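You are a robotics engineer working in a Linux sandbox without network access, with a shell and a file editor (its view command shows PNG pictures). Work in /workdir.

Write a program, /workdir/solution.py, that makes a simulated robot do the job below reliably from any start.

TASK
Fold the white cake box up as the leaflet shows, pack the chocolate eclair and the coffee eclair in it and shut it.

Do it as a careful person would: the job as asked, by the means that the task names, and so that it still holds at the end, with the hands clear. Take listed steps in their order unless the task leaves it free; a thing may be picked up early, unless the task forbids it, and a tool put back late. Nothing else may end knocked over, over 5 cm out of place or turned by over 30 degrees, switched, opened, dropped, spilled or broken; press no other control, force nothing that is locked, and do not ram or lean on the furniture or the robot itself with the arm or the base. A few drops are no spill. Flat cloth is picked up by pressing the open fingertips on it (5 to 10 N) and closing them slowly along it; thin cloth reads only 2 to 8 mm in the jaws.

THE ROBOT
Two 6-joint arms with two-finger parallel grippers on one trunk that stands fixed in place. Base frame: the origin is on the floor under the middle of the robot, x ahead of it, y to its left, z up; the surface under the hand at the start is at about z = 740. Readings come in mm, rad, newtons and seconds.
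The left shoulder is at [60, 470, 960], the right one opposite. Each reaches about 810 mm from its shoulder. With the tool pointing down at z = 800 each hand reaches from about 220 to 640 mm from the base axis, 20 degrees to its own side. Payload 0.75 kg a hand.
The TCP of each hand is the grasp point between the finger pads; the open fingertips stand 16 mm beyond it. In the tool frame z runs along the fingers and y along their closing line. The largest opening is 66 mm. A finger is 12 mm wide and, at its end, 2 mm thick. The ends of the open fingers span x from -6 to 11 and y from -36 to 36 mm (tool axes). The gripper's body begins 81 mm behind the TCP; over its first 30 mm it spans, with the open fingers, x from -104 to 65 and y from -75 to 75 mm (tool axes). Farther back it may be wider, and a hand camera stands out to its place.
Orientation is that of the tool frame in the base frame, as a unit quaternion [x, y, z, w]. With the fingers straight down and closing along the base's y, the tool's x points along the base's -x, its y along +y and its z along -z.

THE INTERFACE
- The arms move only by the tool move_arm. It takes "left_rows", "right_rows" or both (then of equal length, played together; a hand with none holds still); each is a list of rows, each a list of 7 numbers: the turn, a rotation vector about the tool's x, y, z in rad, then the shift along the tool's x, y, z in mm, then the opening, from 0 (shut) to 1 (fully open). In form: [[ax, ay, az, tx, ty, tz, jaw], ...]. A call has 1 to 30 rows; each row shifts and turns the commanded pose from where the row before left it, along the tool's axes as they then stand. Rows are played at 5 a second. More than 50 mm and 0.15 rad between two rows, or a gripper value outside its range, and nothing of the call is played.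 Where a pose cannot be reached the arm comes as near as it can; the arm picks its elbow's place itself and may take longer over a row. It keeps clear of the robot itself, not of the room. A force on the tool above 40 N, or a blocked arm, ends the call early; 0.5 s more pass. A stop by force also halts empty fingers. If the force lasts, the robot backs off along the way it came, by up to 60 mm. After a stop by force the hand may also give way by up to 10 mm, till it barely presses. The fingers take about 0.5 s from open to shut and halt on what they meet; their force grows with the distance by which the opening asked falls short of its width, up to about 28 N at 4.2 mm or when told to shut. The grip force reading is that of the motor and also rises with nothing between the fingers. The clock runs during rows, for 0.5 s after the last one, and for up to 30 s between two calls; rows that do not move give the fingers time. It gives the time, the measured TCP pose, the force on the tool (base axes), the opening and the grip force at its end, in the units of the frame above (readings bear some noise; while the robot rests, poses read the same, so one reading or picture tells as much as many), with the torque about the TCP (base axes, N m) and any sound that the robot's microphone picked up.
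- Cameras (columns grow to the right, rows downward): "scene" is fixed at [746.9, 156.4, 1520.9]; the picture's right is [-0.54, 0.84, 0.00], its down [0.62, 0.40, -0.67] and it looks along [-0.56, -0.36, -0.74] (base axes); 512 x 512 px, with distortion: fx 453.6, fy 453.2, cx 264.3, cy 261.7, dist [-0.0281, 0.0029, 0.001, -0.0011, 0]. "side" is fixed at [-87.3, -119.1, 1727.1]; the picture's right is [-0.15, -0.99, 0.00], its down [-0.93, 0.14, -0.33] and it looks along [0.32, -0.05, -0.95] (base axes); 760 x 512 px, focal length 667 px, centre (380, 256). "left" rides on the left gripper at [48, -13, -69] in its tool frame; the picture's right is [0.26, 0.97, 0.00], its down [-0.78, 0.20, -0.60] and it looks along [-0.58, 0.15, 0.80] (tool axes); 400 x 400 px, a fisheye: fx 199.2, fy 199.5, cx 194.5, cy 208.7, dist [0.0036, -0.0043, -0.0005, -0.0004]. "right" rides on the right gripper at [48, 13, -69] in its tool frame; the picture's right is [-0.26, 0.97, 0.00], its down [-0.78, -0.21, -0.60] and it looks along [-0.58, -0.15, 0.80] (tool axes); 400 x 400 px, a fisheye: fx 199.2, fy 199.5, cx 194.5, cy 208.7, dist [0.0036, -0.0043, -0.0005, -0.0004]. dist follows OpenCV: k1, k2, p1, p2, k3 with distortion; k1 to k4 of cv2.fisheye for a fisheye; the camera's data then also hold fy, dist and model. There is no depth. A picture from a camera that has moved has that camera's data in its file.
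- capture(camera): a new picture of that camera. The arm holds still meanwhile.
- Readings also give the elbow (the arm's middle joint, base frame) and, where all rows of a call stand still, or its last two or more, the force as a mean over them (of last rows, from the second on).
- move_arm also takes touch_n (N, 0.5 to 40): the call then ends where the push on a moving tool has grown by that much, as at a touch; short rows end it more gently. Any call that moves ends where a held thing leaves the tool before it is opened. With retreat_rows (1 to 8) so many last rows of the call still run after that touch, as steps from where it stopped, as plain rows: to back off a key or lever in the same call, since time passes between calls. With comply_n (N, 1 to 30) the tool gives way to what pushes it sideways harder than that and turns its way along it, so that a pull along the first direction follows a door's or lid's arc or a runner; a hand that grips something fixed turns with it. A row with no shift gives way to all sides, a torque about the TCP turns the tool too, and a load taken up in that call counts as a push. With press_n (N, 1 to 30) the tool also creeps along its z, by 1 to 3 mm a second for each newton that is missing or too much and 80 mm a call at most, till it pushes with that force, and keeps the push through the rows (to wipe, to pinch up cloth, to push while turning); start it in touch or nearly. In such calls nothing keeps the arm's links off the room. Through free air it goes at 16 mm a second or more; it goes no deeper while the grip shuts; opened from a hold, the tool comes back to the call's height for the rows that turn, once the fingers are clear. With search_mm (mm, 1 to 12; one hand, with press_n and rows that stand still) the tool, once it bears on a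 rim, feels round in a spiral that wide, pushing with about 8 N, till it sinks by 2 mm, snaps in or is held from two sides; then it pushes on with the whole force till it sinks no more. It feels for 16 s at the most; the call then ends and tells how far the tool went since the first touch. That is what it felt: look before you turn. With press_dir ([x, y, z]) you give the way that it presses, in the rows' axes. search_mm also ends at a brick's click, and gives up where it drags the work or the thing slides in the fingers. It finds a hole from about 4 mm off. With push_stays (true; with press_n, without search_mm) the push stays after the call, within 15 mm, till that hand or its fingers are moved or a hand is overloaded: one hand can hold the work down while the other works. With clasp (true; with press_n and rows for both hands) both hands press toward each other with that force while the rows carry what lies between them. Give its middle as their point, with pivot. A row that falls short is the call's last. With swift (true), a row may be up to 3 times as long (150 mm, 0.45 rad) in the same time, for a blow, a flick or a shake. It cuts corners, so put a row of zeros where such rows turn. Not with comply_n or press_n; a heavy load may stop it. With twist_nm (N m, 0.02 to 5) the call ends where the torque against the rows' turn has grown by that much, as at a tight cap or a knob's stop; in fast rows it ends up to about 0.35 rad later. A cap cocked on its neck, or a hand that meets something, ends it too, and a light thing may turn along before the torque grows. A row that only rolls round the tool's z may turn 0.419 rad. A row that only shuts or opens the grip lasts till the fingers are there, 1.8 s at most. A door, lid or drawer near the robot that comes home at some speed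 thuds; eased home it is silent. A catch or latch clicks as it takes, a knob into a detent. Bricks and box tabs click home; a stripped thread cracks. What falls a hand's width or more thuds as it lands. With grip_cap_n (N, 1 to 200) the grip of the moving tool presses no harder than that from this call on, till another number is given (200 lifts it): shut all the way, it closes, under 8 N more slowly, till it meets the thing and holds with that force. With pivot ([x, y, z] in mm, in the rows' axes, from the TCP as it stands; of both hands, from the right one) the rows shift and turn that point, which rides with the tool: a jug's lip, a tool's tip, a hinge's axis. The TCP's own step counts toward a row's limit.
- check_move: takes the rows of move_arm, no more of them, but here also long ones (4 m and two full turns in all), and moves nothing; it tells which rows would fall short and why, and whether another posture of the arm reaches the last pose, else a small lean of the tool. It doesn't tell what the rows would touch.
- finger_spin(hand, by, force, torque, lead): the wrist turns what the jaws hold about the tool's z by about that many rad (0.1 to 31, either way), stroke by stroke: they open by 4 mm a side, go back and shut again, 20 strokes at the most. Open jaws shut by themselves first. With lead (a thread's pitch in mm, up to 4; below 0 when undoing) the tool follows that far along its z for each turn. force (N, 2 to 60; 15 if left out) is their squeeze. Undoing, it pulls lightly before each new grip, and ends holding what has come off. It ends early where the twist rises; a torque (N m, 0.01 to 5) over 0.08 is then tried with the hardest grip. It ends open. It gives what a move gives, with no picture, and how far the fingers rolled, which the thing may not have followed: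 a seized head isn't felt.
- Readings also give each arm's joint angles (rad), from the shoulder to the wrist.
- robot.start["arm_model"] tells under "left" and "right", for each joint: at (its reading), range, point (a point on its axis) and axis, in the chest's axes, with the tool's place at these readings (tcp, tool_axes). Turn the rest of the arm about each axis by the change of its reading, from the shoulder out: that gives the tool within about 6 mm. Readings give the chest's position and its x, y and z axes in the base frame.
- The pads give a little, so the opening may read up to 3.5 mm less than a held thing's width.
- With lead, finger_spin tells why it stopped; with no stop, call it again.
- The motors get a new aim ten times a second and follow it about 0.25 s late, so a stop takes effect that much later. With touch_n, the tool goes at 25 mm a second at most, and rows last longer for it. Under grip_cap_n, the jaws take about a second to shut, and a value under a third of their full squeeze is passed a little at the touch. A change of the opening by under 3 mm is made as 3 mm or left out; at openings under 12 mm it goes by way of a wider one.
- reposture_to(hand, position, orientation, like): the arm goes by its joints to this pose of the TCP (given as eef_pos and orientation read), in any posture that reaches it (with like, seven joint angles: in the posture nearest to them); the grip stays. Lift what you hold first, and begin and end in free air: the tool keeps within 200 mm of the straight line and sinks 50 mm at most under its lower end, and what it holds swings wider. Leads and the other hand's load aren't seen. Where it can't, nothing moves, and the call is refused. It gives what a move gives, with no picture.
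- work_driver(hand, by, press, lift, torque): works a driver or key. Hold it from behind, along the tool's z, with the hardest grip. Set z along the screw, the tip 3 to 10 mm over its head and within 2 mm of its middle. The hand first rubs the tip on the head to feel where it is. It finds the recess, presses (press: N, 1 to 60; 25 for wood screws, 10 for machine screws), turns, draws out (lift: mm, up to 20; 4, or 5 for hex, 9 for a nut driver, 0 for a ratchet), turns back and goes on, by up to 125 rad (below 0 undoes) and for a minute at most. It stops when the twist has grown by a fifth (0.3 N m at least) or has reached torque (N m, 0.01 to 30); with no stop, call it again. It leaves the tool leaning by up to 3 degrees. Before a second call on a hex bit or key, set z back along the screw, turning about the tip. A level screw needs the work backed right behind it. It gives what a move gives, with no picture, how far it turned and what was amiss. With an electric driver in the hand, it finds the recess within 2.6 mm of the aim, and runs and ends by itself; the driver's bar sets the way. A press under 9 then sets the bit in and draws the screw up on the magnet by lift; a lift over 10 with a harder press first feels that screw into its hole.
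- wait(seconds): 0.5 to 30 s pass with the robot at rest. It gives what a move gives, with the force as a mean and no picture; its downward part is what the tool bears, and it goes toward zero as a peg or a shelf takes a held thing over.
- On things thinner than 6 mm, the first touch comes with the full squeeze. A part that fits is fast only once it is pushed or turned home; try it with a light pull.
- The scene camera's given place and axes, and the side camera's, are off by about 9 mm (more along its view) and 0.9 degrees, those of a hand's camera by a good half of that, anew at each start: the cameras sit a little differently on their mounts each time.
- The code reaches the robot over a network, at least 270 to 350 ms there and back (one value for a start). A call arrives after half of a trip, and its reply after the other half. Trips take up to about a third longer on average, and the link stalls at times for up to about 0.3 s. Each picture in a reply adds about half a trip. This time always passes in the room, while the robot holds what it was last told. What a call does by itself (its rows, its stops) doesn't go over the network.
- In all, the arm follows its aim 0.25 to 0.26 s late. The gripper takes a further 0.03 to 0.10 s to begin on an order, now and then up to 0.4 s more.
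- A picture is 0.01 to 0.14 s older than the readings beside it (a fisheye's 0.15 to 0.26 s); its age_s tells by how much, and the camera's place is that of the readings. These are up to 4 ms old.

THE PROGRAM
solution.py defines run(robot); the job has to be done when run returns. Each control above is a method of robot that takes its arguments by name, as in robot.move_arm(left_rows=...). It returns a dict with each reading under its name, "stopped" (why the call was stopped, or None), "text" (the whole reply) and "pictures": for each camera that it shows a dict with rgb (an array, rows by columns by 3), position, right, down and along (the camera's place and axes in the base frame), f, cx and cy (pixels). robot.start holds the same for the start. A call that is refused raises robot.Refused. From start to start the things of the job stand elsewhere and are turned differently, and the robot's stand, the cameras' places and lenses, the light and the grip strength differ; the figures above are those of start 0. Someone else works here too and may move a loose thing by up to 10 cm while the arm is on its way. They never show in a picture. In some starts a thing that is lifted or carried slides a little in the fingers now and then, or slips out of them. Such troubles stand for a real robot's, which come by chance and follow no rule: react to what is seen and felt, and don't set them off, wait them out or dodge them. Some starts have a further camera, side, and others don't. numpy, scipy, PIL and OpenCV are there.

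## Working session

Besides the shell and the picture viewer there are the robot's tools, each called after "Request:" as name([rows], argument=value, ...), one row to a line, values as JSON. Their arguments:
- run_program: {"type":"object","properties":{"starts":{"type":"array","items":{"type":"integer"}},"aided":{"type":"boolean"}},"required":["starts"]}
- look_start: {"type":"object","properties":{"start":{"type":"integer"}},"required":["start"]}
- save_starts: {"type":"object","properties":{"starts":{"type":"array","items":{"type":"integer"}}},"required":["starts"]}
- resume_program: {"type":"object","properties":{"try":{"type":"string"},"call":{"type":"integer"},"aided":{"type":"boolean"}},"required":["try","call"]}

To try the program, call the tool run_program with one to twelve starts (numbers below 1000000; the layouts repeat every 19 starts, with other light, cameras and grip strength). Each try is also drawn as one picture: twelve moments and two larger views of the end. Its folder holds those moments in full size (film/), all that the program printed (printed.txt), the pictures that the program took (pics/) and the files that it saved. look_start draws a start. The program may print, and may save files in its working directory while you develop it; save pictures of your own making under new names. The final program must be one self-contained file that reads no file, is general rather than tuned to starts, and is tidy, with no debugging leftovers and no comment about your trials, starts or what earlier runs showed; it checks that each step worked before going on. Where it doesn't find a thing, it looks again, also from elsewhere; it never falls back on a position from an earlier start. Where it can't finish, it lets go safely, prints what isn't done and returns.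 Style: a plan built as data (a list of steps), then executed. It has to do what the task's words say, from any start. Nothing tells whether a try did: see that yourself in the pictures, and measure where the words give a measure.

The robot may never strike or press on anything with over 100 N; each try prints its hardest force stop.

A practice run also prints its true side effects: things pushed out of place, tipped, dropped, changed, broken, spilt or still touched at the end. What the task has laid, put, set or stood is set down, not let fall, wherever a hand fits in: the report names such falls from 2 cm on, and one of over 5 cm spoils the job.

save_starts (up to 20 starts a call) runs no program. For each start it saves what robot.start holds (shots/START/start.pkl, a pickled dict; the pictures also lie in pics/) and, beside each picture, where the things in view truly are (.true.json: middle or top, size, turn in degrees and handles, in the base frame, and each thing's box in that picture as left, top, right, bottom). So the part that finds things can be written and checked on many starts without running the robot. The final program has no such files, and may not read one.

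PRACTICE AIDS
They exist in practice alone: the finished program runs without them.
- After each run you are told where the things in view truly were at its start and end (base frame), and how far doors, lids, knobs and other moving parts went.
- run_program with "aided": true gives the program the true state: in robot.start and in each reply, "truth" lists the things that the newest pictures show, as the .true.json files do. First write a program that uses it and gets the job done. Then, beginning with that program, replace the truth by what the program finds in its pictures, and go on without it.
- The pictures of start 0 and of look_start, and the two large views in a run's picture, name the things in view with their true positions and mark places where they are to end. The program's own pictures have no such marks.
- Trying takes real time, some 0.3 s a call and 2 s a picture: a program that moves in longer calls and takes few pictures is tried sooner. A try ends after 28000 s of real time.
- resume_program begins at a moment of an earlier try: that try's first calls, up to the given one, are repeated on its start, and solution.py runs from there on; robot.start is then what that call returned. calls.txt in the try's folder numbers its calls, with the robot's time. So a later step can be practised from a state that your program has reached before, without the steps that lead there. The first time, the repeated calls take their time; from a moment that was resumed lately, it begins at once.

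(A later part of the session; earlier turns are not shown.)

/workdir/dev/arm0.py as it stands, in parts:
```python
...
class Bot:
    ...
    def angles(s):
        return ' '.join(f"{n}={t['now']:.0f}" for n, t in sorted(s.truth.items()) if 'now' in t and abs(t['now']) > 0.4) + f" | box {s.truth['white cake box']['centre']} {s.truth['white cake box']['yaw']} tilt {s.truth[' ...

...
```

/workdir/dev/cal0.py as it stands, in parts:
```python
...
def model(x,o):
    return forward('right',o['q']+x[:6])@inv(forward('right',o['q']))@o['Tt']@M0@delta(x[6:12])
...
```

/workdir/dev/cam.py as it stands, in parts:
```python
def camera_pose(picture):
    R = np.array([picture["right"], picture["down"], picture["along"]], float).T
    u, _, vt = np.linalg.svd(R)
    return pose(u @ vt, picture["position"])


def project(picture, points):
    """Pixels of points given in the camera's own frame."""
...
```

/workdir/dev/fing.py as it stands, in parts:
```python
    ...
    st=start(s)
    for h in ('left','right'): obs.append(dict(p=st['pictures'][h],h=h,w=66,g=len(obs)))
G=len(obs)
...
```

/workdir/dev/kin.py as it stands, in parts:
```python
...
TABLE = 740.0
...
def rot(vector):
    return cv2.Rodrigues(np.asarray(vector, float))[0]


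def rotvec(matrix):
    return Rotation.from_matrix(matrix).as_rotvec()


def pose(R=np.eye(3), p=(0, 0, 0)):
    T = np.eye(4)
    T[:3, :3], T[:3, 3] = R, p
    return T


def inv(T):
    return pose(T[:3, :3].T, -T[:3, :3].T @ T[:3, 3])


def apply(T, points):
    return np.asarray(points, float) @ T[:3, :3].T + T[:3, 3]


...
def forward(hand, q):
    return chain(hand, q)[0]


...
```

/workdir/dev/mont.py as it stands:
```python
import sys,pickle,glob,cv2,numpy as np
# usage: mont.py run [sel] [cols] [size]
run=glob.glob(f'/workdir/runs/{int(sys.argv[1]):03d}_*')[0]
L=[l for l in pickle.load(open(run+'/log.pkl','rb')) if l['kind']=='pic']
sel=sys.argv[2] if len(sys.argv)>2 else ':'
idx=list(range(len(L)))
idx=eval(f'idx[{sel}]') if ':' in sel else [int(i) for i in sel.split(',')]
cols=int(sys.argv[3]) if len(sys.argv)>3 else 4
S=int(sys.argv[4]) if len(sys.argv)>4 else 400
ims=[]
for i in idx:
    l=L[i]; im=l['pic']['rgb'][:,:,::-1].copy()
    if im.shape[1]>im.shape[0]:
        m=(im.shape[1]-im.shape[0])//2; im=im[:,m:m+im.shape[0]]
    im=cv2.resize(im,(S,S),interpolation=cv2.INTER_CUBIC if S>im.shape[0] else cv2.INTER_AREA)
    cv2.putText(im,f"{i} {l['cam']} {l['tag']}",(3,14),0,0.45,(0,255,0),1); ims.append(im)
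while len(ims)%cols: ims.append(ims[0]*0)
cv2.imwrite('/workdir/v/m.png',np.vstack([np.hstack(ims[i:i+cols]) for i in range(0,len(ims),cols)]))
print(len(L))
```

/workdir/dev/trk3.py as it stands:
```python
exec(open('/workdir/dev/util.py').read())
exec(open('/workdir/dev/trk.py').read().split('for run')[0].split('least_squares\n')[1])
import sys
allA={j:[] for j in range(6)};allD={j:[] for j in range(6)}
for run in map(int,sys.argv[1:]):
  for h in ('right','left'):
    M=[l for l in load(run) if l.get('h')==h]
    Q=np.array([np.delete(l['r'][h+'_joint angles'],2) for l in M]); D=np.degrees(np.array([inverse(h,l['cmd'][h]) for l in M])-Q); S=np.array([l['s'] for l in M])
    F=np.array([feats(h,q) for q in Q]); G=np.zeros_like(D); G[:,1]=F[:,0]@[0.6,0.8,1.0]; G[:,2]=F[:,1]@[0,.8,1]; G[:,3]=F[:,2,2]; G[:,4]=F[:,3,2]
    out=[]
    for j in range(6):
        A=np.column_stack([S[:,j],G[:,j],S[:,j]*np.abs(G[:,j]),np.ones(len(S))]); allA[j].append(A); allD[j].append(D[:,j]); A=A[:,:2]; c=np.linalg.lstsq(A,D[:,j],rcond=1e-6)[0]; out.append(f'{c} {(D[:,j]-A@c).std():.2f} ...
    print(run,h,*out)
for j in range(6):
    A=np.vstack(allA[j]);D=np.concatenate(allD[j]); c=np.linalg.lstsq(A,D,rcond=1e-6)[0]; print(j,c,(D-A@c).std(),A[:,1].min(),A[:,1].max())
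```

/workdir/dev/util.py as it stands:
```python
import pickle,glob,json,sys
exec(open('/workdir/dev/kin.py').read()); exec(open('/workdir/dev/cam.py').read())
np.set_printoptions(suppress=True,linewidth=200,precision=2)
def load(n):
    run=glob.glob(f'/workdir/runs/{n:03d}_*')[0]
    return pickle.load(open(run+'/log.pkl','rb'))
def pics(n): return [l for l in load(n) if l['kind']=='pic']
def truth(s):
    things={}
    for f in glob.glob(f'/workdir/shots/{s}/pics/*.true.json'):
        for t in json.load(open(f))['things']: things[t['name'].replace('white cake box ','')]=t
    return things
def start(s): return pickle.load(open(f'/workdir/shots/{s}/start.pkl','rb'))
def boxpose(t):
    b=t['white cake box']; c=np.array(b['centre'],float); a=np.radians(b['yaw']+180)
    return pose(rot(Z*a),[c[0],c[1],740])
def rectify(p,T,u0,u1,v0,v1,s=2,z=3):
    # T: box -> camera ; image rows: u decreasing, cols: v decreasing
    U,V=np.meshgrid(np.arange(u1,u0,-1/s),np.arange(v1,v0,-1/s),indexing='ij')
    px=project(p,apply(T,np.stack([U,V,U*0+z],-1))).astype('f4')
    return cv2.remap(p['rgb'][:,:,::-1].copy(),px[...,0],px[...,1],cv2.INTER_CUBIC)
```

Request:
run_program(starts=[6,1], aided=true)

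```text
start 6: the program ran to its end; ended at 338 s after 132 calls; force stops 0; side effects: none; picture: runs/006_start6/film.png
truly, at the start (base frame, mm): white cake box middle [345.0, -47.0, 741.0], turned 164.0 degrees; chocolate eclair middle [354.0, 220.0, 756.0], turned 67.0 degrees; white cake box inside top [345.0, -49.0, 743.0], turned 164.0 degrees; coffee eclair middle [384.0, 290.0, 756.0], turned 67.0 degrees; white cake box back wall middle [314.0, -154.0, 741.0], turned to -0.0 degrees (shut 90.0, open 0.0); white cake box left back ear middle [416.0, -183.0, 741.0], turned to 0.0 degrees (shut 90.0, open 0.0); white cake box left side middle [447.0, -77.0, 741.0], turned to -0.0 degrees (shut 90.0, open 0.0); white cake box right back ear middle [212.0, -123.0, 741.0], turned to 0.0 degrees (shut 90.0, open 0.0); white cake box right side middle [244.0, -17.0, 741.0], turned to -0.0 degrees (shut 90.0, open 0.0); white cake box lid middle [284.0, -255.0, 741.0], turned to 0.0 degrees (shut 90.0, open 0.0); small baking tray middle [369.0, 255.0, 745.0], turned 67.0 degrees; white cake box front wall middle [377.0, 60.0, 741.0], turned to -0.0 degrees (shut 90.0, open 0.0); white cake box left lid wing middle [375.0, -286.0, 741.0], turned to 0.0 degrees (shut 90.0, open 0.0); white cake box left front ear middle [479.0, 31.0, 741.0], turned to -0.0 degrees (shut 90.0, open 0.0); white cake box wall top middle [385.0, 86.0, 741.0], turned to -0.0 degrees (shut 90.0, open 0.0); white cake box right lid wing middle [191.0, -231.0, 741.0], turned to 0.0 degrees (shut 90.0, open 0.0)
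truly, at the end (base frame, mm): white cake box middle [345.0, -47.0, 741.0], turned 164.0 degrees; chocolate eclair middle [354.0, 220.0, 756.0], turned 67.0 degrees; white cake box inside top [345.0, -49.0, 743.0], turned 164.0 degrees; coffee eclair middle [392.0, 295.0, 756.0], turned 68.0 degrees; white cake box lid flap middle [255.0, -353.0, 741.0], turned to 0.0 degrees (shut 90.0, open 0.0); white cake box lid middle [284.0, -255.0, 741.0], turned to 0.0 degrees (shut 90.0, open 0.0); small baking tray middle [369.0, 255.0, 745.0], turned 67.0 degrees; white cake box left lid wing middle [375.0, -286.0, 741.0], turned to 0.0 degrees (shut 90.0, open 0.0); white cake box right lid wing middle [191.0, -231.0, 741.0], turned to 0.0 degrees (shut 90.0, open 0.0); white cake box back wall middle [314.0, -154.0, 741.0], turned to -0.0 degrees (shut 90.0, open 0.0); white cake box left back ear middle [416.0, -183.0, 741.0], turned to 0.0 degrees (shut 90.0, open 0.0); white cake box right back ear middle [212.0, -123.0, 741.0], turned to 0.0 degrees (shut 90.0, open 0.0); white cake box inner wall middle [393.0, 113.0, 741.0], turned to 0.0 degrees (shut 90.0, open 0.0); white cake box right front ear middle [276.0, 91.0, 741.0], turned to -0.0 degrees (shut 90.0, open 0.0); white cake box wall top middle [385.0, 86.0, 741.0], turned to -0.0 degrees (shut 90.0, open 0.0); white cake box front wall middle [377.0, 60.0, 741.0], turned to -0.0 degrees (shut 90.0, open 0.0)
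truly, parts that move: white cake box back wall turns from 90 (shut) to 0 (open) degrees: -0 at the start, -0 to -0 on the way, -0 at the end; white cake box left back ear turns from 90 (shut) to 0 (open) degrees: 0 at the start, 0 to 0 on the way, 0 at the end; white cake box left side turns from 90 (shut) to 0 (open) degrees: -0 at the start, -0 to -0 on the way, -0 at the end; white cake box right back ear turns from 90 (shut) to 0 (open) degrees: 0 at the start, 0 to 0 on the way, 0 at the end; white cake box right side turns from 90 (shut) to 0 (open) degrees: -0 at the start, -0 to -0 on the way, -0 at the end; white cake box lid turns from 90 (shut) to 0 (open) degrees: 0 at the start, 0 to 0 on the way, 0 at the end; white cake box front wall turns from 90 (shut) to 0 (open) degrees: -0 at the start, -0 to -0 on the way, -0 at the end; white cake box left lid wing turns from 90 (shut) to 0 (open) degrees: 0 at the start, 0 to 0 on the way, 0 at the end

start 1: the program ran to its end; ended at 351 s after 132 calls; force stops 0; side effects: none; picture: runs/006_start1/film.png
truly, at the start (base frame, mm): white cake box middle [317.0, -82.0, 741.0], turned 165.0 degrees; chocolate eclair middle [384.0, 335.0, 756.0], turned -143.0 degrees; white cake box inside top [316.0, -84.0, 743.0], turned 165.0 degrees; coffee eclair middle [324.0, 289.0, 756.0], turned -143.0 degrees; white cake box front wall middle [346.0, 25.0, 741.0], turned to -0.0 degrees (shut 90.0, open 0.0); white cake box left side middle [419.0, -110.0, 741.0], turned to 0.0 degrees (shut 90.0, open 0.0); white cake box wall top middle [353.0, 52.0, 741.0], turned to -0.0 degrees (shut 90.0, open 0.0); white cake box left front ear middle [449.0, -2.0, 741.0], turned to -0.0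 degrees (shut 90.0, open 0.0); white cake box right side middle [214.0, -55.0, 741.0], turned to 0.0 degrees (shut 90.0, open 0.0); white cake box inner wall middle [360.0, 78.0, 741.0], turned to 0.0 degrees (shut 90.0, open 0.0); white cake box back wall middle [287.0, -190.0, 741.0], turned to -0.0 degrees (shut 90.0, open 0.0); white cake box right front ear middle [244.0, 54.0, 741.0], turned to -0.0 degrees (shut 90.0, open 0.0); white cake box left back ear middle [390.0, -217.0, 741.0], turned to 0.0 degrees (shut 90.0, open 0.0); white cake box right back ear middle [185.0, -161.0, 741.0], turned to 0.0 degrees (shut 90.0, open 0.0); cake box leaflet middle [633.0, -140.0, 873.0], turned -88.0 degrees; white cake box lid middle [259.0, -292.0, 741.0], turned to 0.0 degrees (shut 90.0, open 0.0)
truly, at the end (base frame, mm): white cake box middle [317.0, -82.0, 741.0], turned 165.0 degrees; chocolate eclair middle [384.0, 335.0, 756.0], turned -143.0 degrees; white cake box inside top [316.0, -84.0, 743.0], turned 165.0 degrees; coffee eclair middle [324.0, 289.0, 756.0], turned -143.0 degrees; small baking tray middle [354.0, 312.0, 745.0], turned -143.0 degrees; white cake box left lid wing middle [351.0, -320.0, 741.0], turned to 0.0 degrees (shut 90.0, open 0.0); white cake box lid middle [259.0, -292.0, 741.0], turned to 0.0 degrees (shut 90.0, open 0.0); white cake box lid flap middle [233.0, -390.0, 741.0], turned to 0.0 degrees (shut 90.0, open 0.0); white cake box back wall middle [287.0, -190.0, 741.0], turned to -0.0 degrees (shut 90.0, open 0.0); white cake box left back ear middle [390.0, -217.0, 741.0], turned to 0.0 degrees (shut 90.0, open 0.0); white cake box right lid wing middle [166.0, -270.0, 741.0], turned to 0.0 degrees (shut 90.0, open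 0.0); white cake box right back ear middle [185.0, -161.0, 741.0], turned to 0.0 degrees (shut 90.0, open 0.0); white cake box left side middle [419.0, -110.0, 741.0], turned to 0.0 degrees (shut 90.0, open 0.0); white cake box inner wall middle [360.0, 78.0, 741.0], turned to 0.0 degrees (shut 90.0, open 0.0); white cake box right front ear middle [244.0, 54.0, 741.0], turned to -0.0 degrees (shut 90.0, open 0.0); white cake box wall top middle [353.0, 52.0, 741.0], turned to -0.0 degrees (shut 90.0, open 0.0)
truly, parts that move: white cake box front wall turns from 90 (shut) to 0 (open) degrees: -0 at the start, -0 to -0 on the way, -0 at the end; white cake box left side turns from 90 (shut) to 0 (open) degrees: 0 at the start, 0 to 0 on the way, 0 at the end; white cake box wall top turns from 90 (shut) to 0 (open) degrees: -0 at the start, -0 to -0 on the way, -0 at the end; white cake box left front ear turns from 90 (shut) to 0 (open) degrees: -0 at the start, -0 to -0 on the way, -0 at the end; white cake box right side turns from 90 (shut) to 0 (open) degrees: 0 at the start, 0 to 0 on the way, 0 at the end; white cake box inner wall turns from 90 (shut) to 0 (open) degrees: 0 at the start, 0 to 0 on the way, 0 at the end; white cake box back wall turns from 90 (shut) to 0 (open) degrees: -0 at the start, -0 to -0 on the way, -0 at the end; white cake box right front ear turns from 90 (shut) to 0 (open) degrees: -0 at the start, -0 to -0 on the way, -0 at the end
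```

```bash
cd /workdir; ls runs; python3 dev/trk3.py 6 7
```

```text
002_start0
003_start7
004_start12
005_start12
006_start1
006_start6
6 right [0.13 0.  ] 0.11 [ 0.66 -1.32] 0.23 [ 0.4  -0.44] 0.21 [ 0.14 -6.3 ] 0.25 [ 0.13 -0.08] 0.19 [0.15 0.  ] 0.29
6 left [0.09 0.  ] 0.09 [ 0.69 -1.31] 0.24 [ 0.31 -0.24] 0.20 [ 0.14 -5.31] 0.15 [ 0.15 -2.18] 0.21 [0.06 0.  ] 0.22Traceback (most recent call last):
  File "/workdir/dev/trk3.py", line 7, in <module>
    M=[l for l in load(run) if l.get('h')==h]
                  ~~~~^^^^^
  File "<string>", line 5, in load
IndexError: list index out of range
```

```bash
cd /workdir; python3 - <<'E'
import re
s=open('dev/util.py').read()
s=s.replace("run=glob.glob(f'/workdir/runs/{n:03d}_*')[0]","run=rundir(n)").replace("def load(n):","def rundir(n):\n    a=str(n).split('.'); return sorted(glob.glob(f'/workdir/runs/{int(a[0]):03d}_'+(f'start{a[1]}' if len(a)>1 else '*')))[0]\ndef load(n):")
open('dev/util.py','w').write(s)
s=open('dev/mont.py').read()
s=s.replace("run=glob.glob(f'/workdir/runs/{int(sys.argv[1]):03d}_*')[0]","a=sys.argv[1].split('.'); run=sorted(glob.glob(f'/workdir/runs/{int(a[0]):03d}_'+(f'start{a[1]}' if len(a)>1 else '*')))[0]")
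open('dev/mont.py','w').write(s)
E
sed -i 's/map(int,sys.argv\[1:\])/sys.argv[1:]/' dev/trk3.py; python3 dev/trk3.py 6.1 6.6 | tail -8
python3 - <<'E'
exec(open('/workdir/dev/util.py').read())
ims=[]
for s,c in ((3,'side'),(4,'side'),(5,'side'),(8,'side'),(15,'side'),(16,'side'),(0,'scene'),(6,'side'),(17,'side')):
    p=start(s)['pictures'][c]; t=truth(s)
    im=rectify(p,inv(camera_pose(p))@pose(np.eye(3),[0,0,740]),0,850,-750,550,s=.48,z=0)
    for u in range(0,851,100):
        for v in range(-700,551,100): cv2.circle(im,(int((550-v)*.48),int((850-u)*.48)),2 if v and u!=400 else 3,(255,0,0) if v and u!=400 else (0,0,255),-1)
    for sy,col in ((470,(0,255,0)),(-470,(0,255,255))): cv2.circle(im,(int((550-sy)*.48),int((850-60)*.48)),int(600*.48),col,1)
    cv2.putText(im,str(s),(5,20),0,.7,(0,255,0),2)
    ims.append(im)
cv2.imwrite('v/m.png',np.vstack([np.hstack(ims[i:i+3]) for i in (0,3,6)]))
E
```

```text
6.6 right [0.13 0.  ] 0.15 [ 0.7  -1.31] 0.27 [ 0.3 -0.6] 0.29 [ 0.15 -3.74] 0.24 [ 0.15 -3.28] 0.16 [0.21 0.  ] 0.31
6.6 left [0.14 0.  ] 0.15 [ 0.7 -1.3] 0.31 [ 0.24 -0.07] 0.41 [ 0.11 -8.59] 0.37 [ 0.1  -2.67] 0.26 [0.06 0.  ] 0.41
0 [0.12 0.   0.   0.03] 0.13227315223327168 0.0 0.0
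1 [ 0.09 -1.33  0.75 -0.  ] 0.19492577590139562 0.3304664940508918 1.2620889751142008
2 [ 0.79  0.27 -1.14 -0.27] 0.29145946056681454 0.2089308244069104 0.5691222983623386
3 [ 0.08 -7.84  2.6  -0.05] 0.26897664925728193 -0.05511897928140265 0.020454054790546947
4 [ 0.11 -3.4   1.1  -0.13] 0.22429686167699103 -0.05288019459619352 0.04687693028877409
5 [0.12 0.   0.   0.06] 0.36131915652437685 0.0 0.0
```

View /workdir/v/m.png

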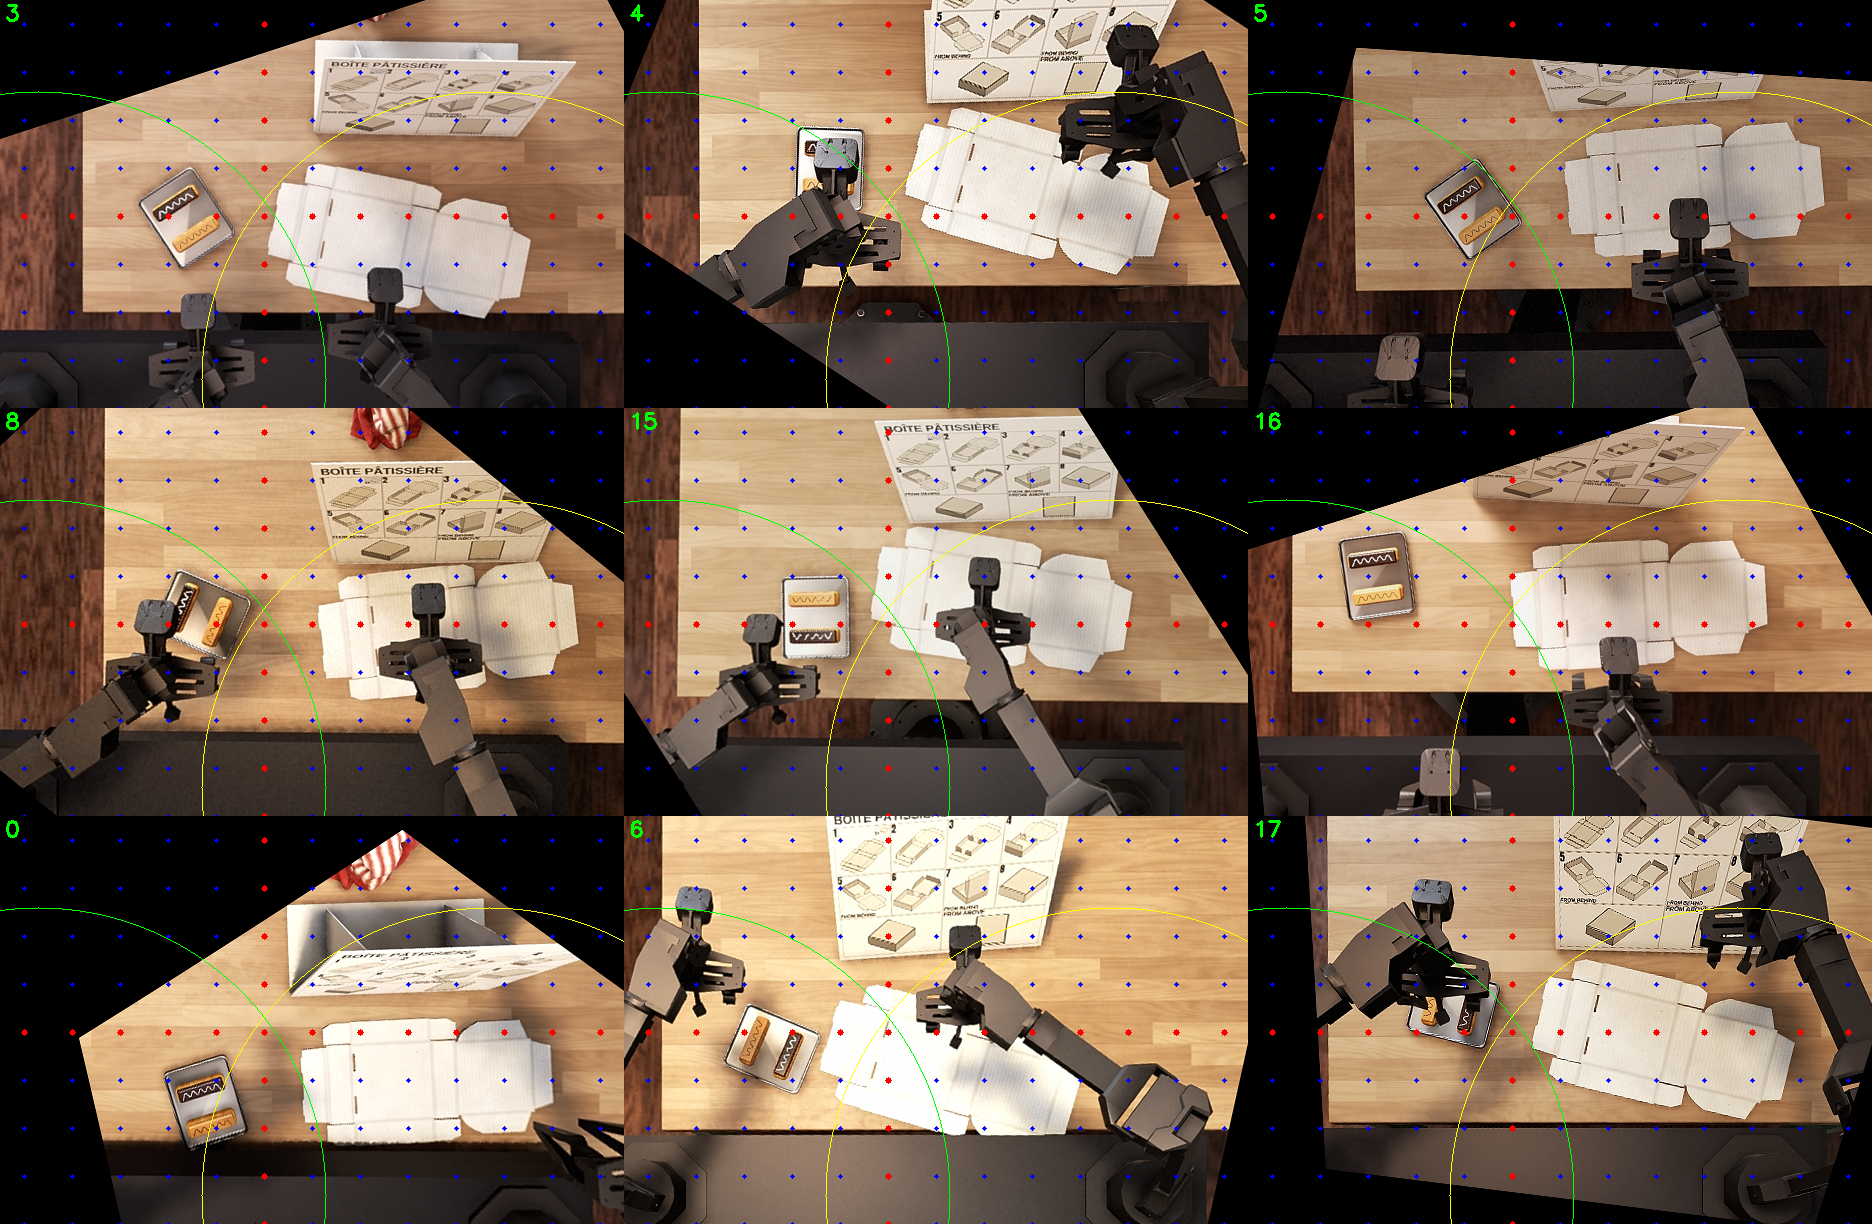

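```bash
cd /workdir; cat > dev/model.py <<'E'


# The blank, flat, in the box frame: u across (away from the robot), v toward the front wall.
BOARD = 3.0
HALF_PANELS = {
    # name: (parent, hinge point, hinge axis, outline of the half at u > 0)
    "base": (None, None, None, [(0, 86.6), (81.5, 86.6), (81.5, -86.6), (0, -86.6)]),
    "front": ("base", (0, 86.6), X, [(0, 135.6), (81.5, 135.6), (81.5, 86.6), (0, 86.6)]),
    "top": ("front", (0, 135.6), X, [(0, 142.3), (79, 142.3), (79, 135.6), (0, 135.6)]),
    "inner": ("top", (0, 142.3), X, [(0, 188.5), (27, 188.5), (29, 192), (61, 192), (63, 188.5),
                                     (76.3, 188.5), (79, 142.3), (0, 142.3)]),
    "back": ("base", (0, -86.6), -X, [(0, -86.6), (81.5, -86.6), (81.5, -135.5), (0, -135.5)]),
    "lid": ("back", (0, -135.5), -X, [(0, -135.5), (77.2, -135.5), (77.2, -299.1), (0, -299.1)]),
    "flap": ("lid", (0, -299.1), -X, [(0, -299.1), (72, -299.1), (60, -339), (0, -339)]),
}
PAIRED_PANELS = {
    "side": ("base", (81.5, 0), -Y, [(81.5, 83.3), (130.5, 83.3), (130.5, -83.3), (81.5, -83.3)]),
    "front ear": ("side", (0, 83.3), X, [(84.5, 83.3), (84.5, 142), (118, 142), (129, 122), (129, 83.3)]),
    "back ear": ("side", (0, -83.3), -X, [(84.5, -83.3), (129, -83.3), (129, -119), (118, -139.5),
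                                          (84.5, -139.5)]),
    "wing": ("lid", (77.2, 0), -Y, [(77.2, -142), (87, -146), (97, -156), (108, -171), (117, -187),
                                    (117, -277), (77.2, -292)]),
}
SIDES = {"far": 1, "near": -1}


def build_panels():
    panels = {}
    for name, (parent, point, axis, half) in HALF_PANELS.items():
        panels[name] = (parent, point, axis, np.array(half[1:-1] + [(-u, v) for u, v in half[-2:0:-1]], float))
    for side, sign in SIDES.items():
        for name, (parent, point, axis, outline) in PAIRED_PANELS.items():
            panels[f"{side} {name}"] = (f"{side} side" if parent == "side" else parent, (point[0] * sign, point[1]),
                                        axis * [1, sign, 1], np.array(outline[::sign], float) * [sign, 1])
    return panels


PANELS = build_panels()


def panel_poses(angles):
    """For each panel, where its flat points get to (box frame) at these crease angles in degrees."""
    poses = {}
    for name, (parent, point, axis, _) in PANELS.items():
        if parent is None:
            poses[name] = np.eye(4)
        else:
            R, c = rot(axis * np.radians(angles.get(name, 0.0))), np.array([*point, BOARD / 2])
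            poses[name] = poses[parent] @ pose(R, c - R @ c)
    return poses
E
cat > dev/calib.py <<'E'


OUTLINE = [[(0, 188.5), (27, 188.5)], [(29, 192), (61, 192)], [(63, 188.5), (76.3, 188.5), (79, 142)],
           [(84.5, 142), (118, 142), (129, 122), (129, 83.3)], [(130.5, 83.3), (130.5, -83.3)],
           [(129, -83.3), (129, -119), (118, -139.5), (84.5, -139.5)],
           [(77, -142), (87, -146), (97, -156), (108, -171), (117, -187), (117, -277), (77, -292)],
           [(72, -299), (60, -339), (0, -339)], [(27, 77), (63, 77)], [(63, 82), (27, 82)]]


def outline_samples(step=4.0):
    """Points on the flat blank's rim, with the outward direction at each."""
    points, outward = [], []
    for line in OUTLINE:
        for a, b in zip(np.array(line, float), np.array(line[1:], float)):
            length = np.linalg.norm(b - a)
            d = (b - a) / length
            count = max(1, int((length - 3) / step))
            for t in 1.5 + (np.arange(count) + 0.5) / count * (length - 3):
                for sign in (1, -1):
                    points.append([sign * (a + d * t)[0], (a + d * t)[1], BOARD])
                    outward.append([-sign * d[1], d[0], 0])
    return np.array(points), np.array(outward)


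RIM, RIM_OUT = outline_samples()


def twist(x):
    return pose(rot(x[:3]), x[3:])


def untwist(T):
    return np.r_[rotvec(T[:3, :3]), T[:3, 3]]


def sample(image, pixels):
    return cv2.remap(image, pixels[..., 0].astype("f4"), pixels[..., 1].astype("f4"), cv2.INTER_LINEAR)


def edge_normals(picture, T, points, along, outward):
    """Pixels of edge points, and the picture's unit normals there, pointing outward."""
    px = project(picture, apply(T, points))
    t = project(picture, apply(T, points + along)) - px
    n = t[:, ::-1] * [1, -1] / np.maximum(np.linalg.norm(t, axis=1, keepdims=True), 1e-9)
    side = ((project(picture, apply(T, points + outward)) - px) * n).sum(1)
    return px, n * np.where(side < 0, -1, 1)[:, None]


def in_view(picture, T, points, px):
    height, width = picture["rgb"].shape[:2]
    ok = (apply(T, points)[:, 2] > 10) & (px.min(1) > 3) & (px[:, 0] < width - 4) & (px[:, 1] < height - 4)
    if picture.get("model") == "fisheye":
        ok &= np.hypot(px[:, 0] - picture["cx"], px[:, 1] - picture["cy"]) < 205
    return ok


def best_step(strength, offsets):
    """Place and height of each row's peak, to a fraction of a sample."""
    k = np.clip(strength.argmax(1), 1, strength.shape[1] - 2)
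    a, b, c = (strength[np.arange(len(k)), k + d] for d in (-1, 0, 1))
    shift = np.clip(0.5 * (a - c) / np.minimum(a - 2 * b + c, -1e-6), -1, 1)
    return offsets[k] + shift * (offsets[1] - offsets[0]), b


def solve(residuals, x, steps, rounds=4):
    """Gauss-Newton with difference quotients; returns the estimate and its information matrix."""
    for _ in range(rounds):
        r = residuals(x)
        J = np.column_stack([(residuals(x + np.eye(len(x))[i] * steps[i]) - r) / steps[i] for i in range(len(x))])
        H = J.T @ J
        x = x - np.linalg.solve(H + 1e-9 * np.eye(len(x)), J.T @ r)
    return x, H


POSE_STEPS = np.array([1e-4] * 3 + [1e-2] * 3)


def fit_blank(picture, T, reaches=(20, 12, 6, 3, 2), spread=(0.08, 20)):
    """Refines T (box frame to camera frame) on the flat blank's rim.

    Returns T, the information on a twist in the camera's frame, and the number of rim points that fit."""
    rgb = cv2.GaussianBlur(picture["rgb"].astype("f4"), (0, 0), 0.7)
    blue, red = np.log(rgb[..., 2] + 10), np.ascontiguousarray(rgb[..., 0])
    x, sigma = np.zeros(6), np.repeat(spread, 3)
    for reach in reaches:
        now = twist(x) @ T
        px, n = edge_normals(picture, now, RIM, np.cross(Z, RIM_OUT), RIM_OUT)
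        s = np.arange(-reach - 2, reach + 2.1, 0.5)
        grid = px[:, None] + n[:, None] * s[None, :, None]
        b, r = sample(blue, grid), sample(red, grid)
        white = (np.minimum(r[:, :-4], r[:, 4:]) > 45) & (b[:, :-4] > np.log(r[:, :-4] + 10) - 0.4)
        strength = np.minimum(b[:, :-4] - b[:, 4:], 0.8) * white * np.exp(-0.5 * (s[2:-2] / reach) ** 2)
        offset, height = best_step(strength, s[2:-2])
        found = (height > 0.1) & in_view(picture, now, RIM, px)
        target = px + n * offset[:, None]
        miss = lambda x: ((project(picture, apply(twist(x) @ T, RIM)) - target) * n).sum(1)
        for _ in range(4):
            weight = found / (1 + (miss(x) / max(0.6, reach / 4)) ** 2) / max(1.0, reach / 3)
            x, H = solve(lambda x: np.r_[miss(x) * weight, x / sigma], x, POSE_STEPS, 1)
    return twist(x) @ T, H, int((found & (np.abs(miss(x)) < 1.2)).sum())


MOUNT = {"left": pose(rot(np.radians([-31.2, -23.98, 72.42])), [48, -12.7, -70]),
         "right": pose(rot(np.radians([-25.7, -33.38, 100.82])), [48, 12.7, -70])}
MOUNT_SPREAD = np.array([0.005, 0.005, 0.006, 3.5, 3.5, 7.0])
TIP = pose(p=[4.0, 0, 16])


def finger_edges(width):
    """Points on the fingers' silhouette near their tips (tool frame), with the edge's way and its outside."""
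    rows = []
    for sign in (1, -1):
        flip, gap = np.array([1, sign, 1]), width / 2 + 0.2
        for t in np.linspace(0.2, 0.8, 5):
            rows.append(flip * np.array([[8.85 - 9.65 * t, gap, 16], [1, 0, 0], [0, -1, 0.3]]))
        for t in np.linspace(4, 44, 11):
            rows.append(flip * np.array([[-0.8 - 0.36 * t, gap + 0.1 * t, 16 - t], [-0.36, 0.1, -1], [-0.3, -1, 0]]))
        for t in np.linspace(3, 30, 10):
            rows.append(flip * np.array([[8.85 + 0.206 * t, gap + 2.15 + 0.417 * t, 16 - t],
                                         [0.206, 0.417, -1], [1, 0.3, 0.5]]))
    return np.moveaxis(np.array(rows), 1, 0)


def fit_mount(hand, shots):
    """The camera's seat on the hand as the fingers' outline tells it: a twist and its information."""
    grey = [cv2.GaussianBlur(picture["rgb"].max(2).astype("f4"), (0, 0), 0.6) for picture, _ in shots]
    edges = [finger_edges(width) for _, width in shots]

    def look(x, reach):
        T, found = inv(MOUNT[hand] @ twist(x)), []
        for (picture, _), image, edge in zip(shots, grey, edges):
            px, n = edge_normals(picture, T, *edge)
            s = np.arange(-reach - 1.5, reach + 1.6, 0.25)
            v = sample(image, px[:, None] + n[:, None] * s[None, :, None])
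            offset, height = best_step((v[:, 12:] - v[:, :-12]) * (v[:, :-12] < 100), s[6:-6])
            found.append((px + n * offset[:, None], n, height > 40))
        return found

    def miss(x, found):
        T = inv(MOUNT[hand] @ twist(x))
        return np.concatenate([((project(shot[0], apply(T, edge[0])) - target) * n).sum(1) * ok
                               for shot, edge, (target, n, ok) in zip(shots, edges, found)])

    x = np.zeros(6)
    for reach in (24, 14, 8, 4, 2, 2):
        found = look(x, reach)
        for _ in range(4):
            weight = 1 / (1 + (miss(x, found) / max(0.6, reach / 3)) ** 2) / max(1.0, reach / 3) / len(shots) ** 0.5
            x, H = solve(lambda x: np.r_[miss(x, found) * weight * 1.5, x / MOUNT_SPREAD], x, POSE_STEPS, 1)
    return x, H


OFFSET_SPREAD = np.radians([1.2, 1.2, 1.5, 2.5, 2.5, 2.5])
JOINT_NOISE = np.radians([0.1, 0.12, 0.15, 0.2, 0.2, 0.25])


def root(H):
    values, vectors = np.linalg.eigh(H)
    return (vectors * np.sqrt(np.maximum(values, 0))).T


def flat_pose(x):
    return pose(rot(Z * x[2]), [x[0], x[1], TABLE])


def flat_coordinates(T):
    return np.array([T[0, 3], T[1, 3], np.arctan2(T[1, 0], T[0, 0])])


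def calibrate(mounts, views, places):
    """Joint offsets and camera seats of both arms and the blank's places, from the views of the flat blank.

    mounts: hand -> (twist, information); views: (hand, joint angles, T, information, index of the place)."""
    hands = list(mounts)
    terms = []
    for hand, q, T, H, place in views:
        C = forward(hand, q) @ MOUNT[hand]
        G = np.column_stack([untwist(inv(forward(hand, q + e * 1e-4) @ MOUNT[hand]) @ C) / 1e-4 for e in np.eye(6)])
        covariance = np.linalg.inv(H) * 2 + (G * JOINT_NOISE ** 2) @ G.T
        terms.append((12 * hands.index(hand), hand, q, inv(T), root(np.linalg.inv(covariance)), place))
    first = 12 * len(hands)
    start = np.concatenate([np.r_[np.zeros(6), mounts[h][0]] for h in hands] + [flat_coordinates(B) for B in places])
    seats = [root(mounts[h][1]) for h in hands]

    def residuals(x):
        out = [(x[first:] - start[first:]) / np.tile([15, 15, 0.05], len(places))]
        for i, seat in enumerate(seats):
            out += [x[12 * i:12 * i + 6] / OFFSET_SPREAD, seat @ (x - start)[12 * i + 6:12 * i + 12]]
        for i, hand, q, seen, weight, place in terms:
            C = forward(hand, q + x[i:i + 6]) @ MOUNT[hand] @ twist(x[i + 6:i + 12])
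            r = weight @ untwist(inv(C) @ flat_pose(x[first + 3 * place:]) @ seen)
            out.append(r / (1 + r @ r / 25) ** 0.25)
        return np.concatenate(out)

    steps = np.concatenate([np.r_[[1e-4] * 6, POSE_STEPS]] * len(hands) + [[1e-2, 1e-2, 1e-4]] * len(places))
    x, _ = solve(residuals, start, steps, 5)
    arms = {h: (x[12 * i:12 * i + 6], MOUNT[h] @ twist(x[12 * i + 6:12 * i + 12])) for i, h in enumerate(hands)}
    return arms, [flat_pose(x[first + 3 * i:]) for i in range(len(places))]
E
cat >> dev/util.py <<'E'
exec(open('/workdir/dev/model.py').read()); exec(open('/workdir/dev/calib.py').read())
def draw(p,T,P,good=None,S=2):
    im=cv2.resize(p['rgb'][:,:,::-1],None,fx=S,fy=S,interpolation=cv2.INTER_CUBIC)
    for i,q in enumerate(project(p,apply(T,P))):
        cv2.circle(im,tuple(((q+.5)*S-.5).round().astype(int)),1,(0,200,0) if good is None or good[i] else (0,0,255),-1)
    return im
E
python3 - <<'E'
exec(open('/workdir/dev/util.py').read())
import time
for run in (3,4):
    L=[l for l in pics(run) if l['cam'] in('left','right') and l['tag'][0] in '-0123456789']; B=boxpose(L[0]['truth'])
    t=time.time()
    mounts={h:fit_mount(h,[(l['pic'],66) for l in L if l['cam']==h][:4]) for h in sorted({l['cam'] for l in L})}
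    views=[]
    for l in L:
        h=l['cam']; q=np.delete(l['r'][h+'_joint angles'],2); T,H,n=fit_blank(l['pic'],inv(forward(h,q)@MOUNT[h]@twist(mounts[h][0]))@B)
        if n>90: views.append((h,q,T,H,0))
        print(n,end=' ')
    arms,pl=calibrate(mounts,views,[B]); print(time.time()-t,flat_coordinates(pl[0])-flat_coordinates(B))
    for h in arms: print(h,np.degrees(arms[h][0]),untwist(inv(MOUNT[h])@arms[h][1])*[57,57,57,1,1,1],mounts[h][0]*[57,57,57,1,1,1],np.sqrt(np.diag(np.linalg.inv(mounts[h][1])))*[57,57,57,1,1,1])
    for h,q,T,H,_ in views:
        Tt=forward(h,q+arms[h][0]); Tv=pl[0]@inv(T)@inv(arms[h][1]); print('  ',h,((Tv@TIP)[:3,3]-(Tt@TIP)[:3,3]).round(1),np.degrees(rotvec(Tv[:3,:3]@Tt[:3,:3].T)).round(1),end=';')
    print()
E
```

```text
285 230 243 271 207 114 68 69 122 184 161 154 121 170 154 0.8948955535888672 [-5.19  7.57  0.  ]
right [-0.11  0.02  0.11  3.04  0.06  2.08] [-0.32  0.49  0.06 -2.11  2.27 -1.97] [-0.14  0.12 -0.03 -1.49  2.62 -2.3 ] [0.23 0.23 0.1  0.42 0.36 0.24]
   right [ 0.6 -0.9 -0.8] [0.  0.1 0. ];   right [-2.6 -2.  -2.6] [ 0.3 -0.1 -0.2];   right [ 0.2 -1.2 -0.1] [ 0.  0. -0.];   right [ 0.3 -1.5 -2.4] [ 0.   0.1 -0.2];   right [ 0.3 -0.1  0.6] [ 0.1 -0.3 -0.1];   right [0.8 0.1 0.4] [-0.1 -0.2 -0.3];   right [-0.2  1.5 -1.7] [-0.5 -0.4  0.2];   right [ 0.2  0.3 -0. ] [0.1 0.1 0.1];   right [-0.3  2.1  0.6] [-0.  0. -0.];   right [-1.4  2.5  1.5] [ 0.2 -0.1  0. ];   right [ 1.4 -0.5  3.2] [ 0.4  0.2 -0.1];   right [-1.2 -1.3  0.4] [ 0.  -0.2  0. ];   right [-0.9 -3.4  0.6] [ 0.1 -0.3  0.1];
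232 210 138 196 140 145 188 160 170 113 171 67 218 0.991722822189331 [ 2.87  2.78 -0.01]
left [-0.69  0.4  -0.94  0.54  1.12  0.74] [ 0.66  0.14 -0.04 -1.94 -0.22 18.68] [ 0.21  0.1  -0.1  -1.93 -0.74 18.72] [0.21 0.22 0.09 0.32 0.26 0.17]
right [-1.18  0.03 -0.31  3.27 -0.49  1.04] [ -0.4    0.17   0.28  -0.82  -0.15 -12.13] [ -0.13   0.02   0.2   -0.58   0.29 -12.17] [0.24 0.25 0.12 0.49 0.42 0.3 ]
   right [ 2.   0.6 -1.6] [-0.   0.2  0. ];   right [ 1.5  0.6 -0.8] [ 0.1  0.  -0.1];   right [-2.1  1.6  1.1] [-0.4 -0.5 -0.5];   right [ 0.3 -1.3 -1.2] [-0.1  0.2  0.1];   right [-6.   0.3  2.6] [-0.2 -0.6 -0.9];   right [1.3 0.7 0.6] [-0.  -0.1 -0.2];   right [0.7 0.7 0.7] [-0.1  1.   0.2];   left [ 1.8  1.4 -0.7] [-0.3  0.2  0.2];   left [ 1.1 -0.6  0.8] [0.2 0.5 0. ];   left [-2.5  1.9  1.1] [-0.5 -0.7 -0.3];   left [-2.4 -1.7  1.1] [0.1 0.  0.3];   left [-0.  -0.5 -1.4] [-0.1 -0.1 -0.2];
```

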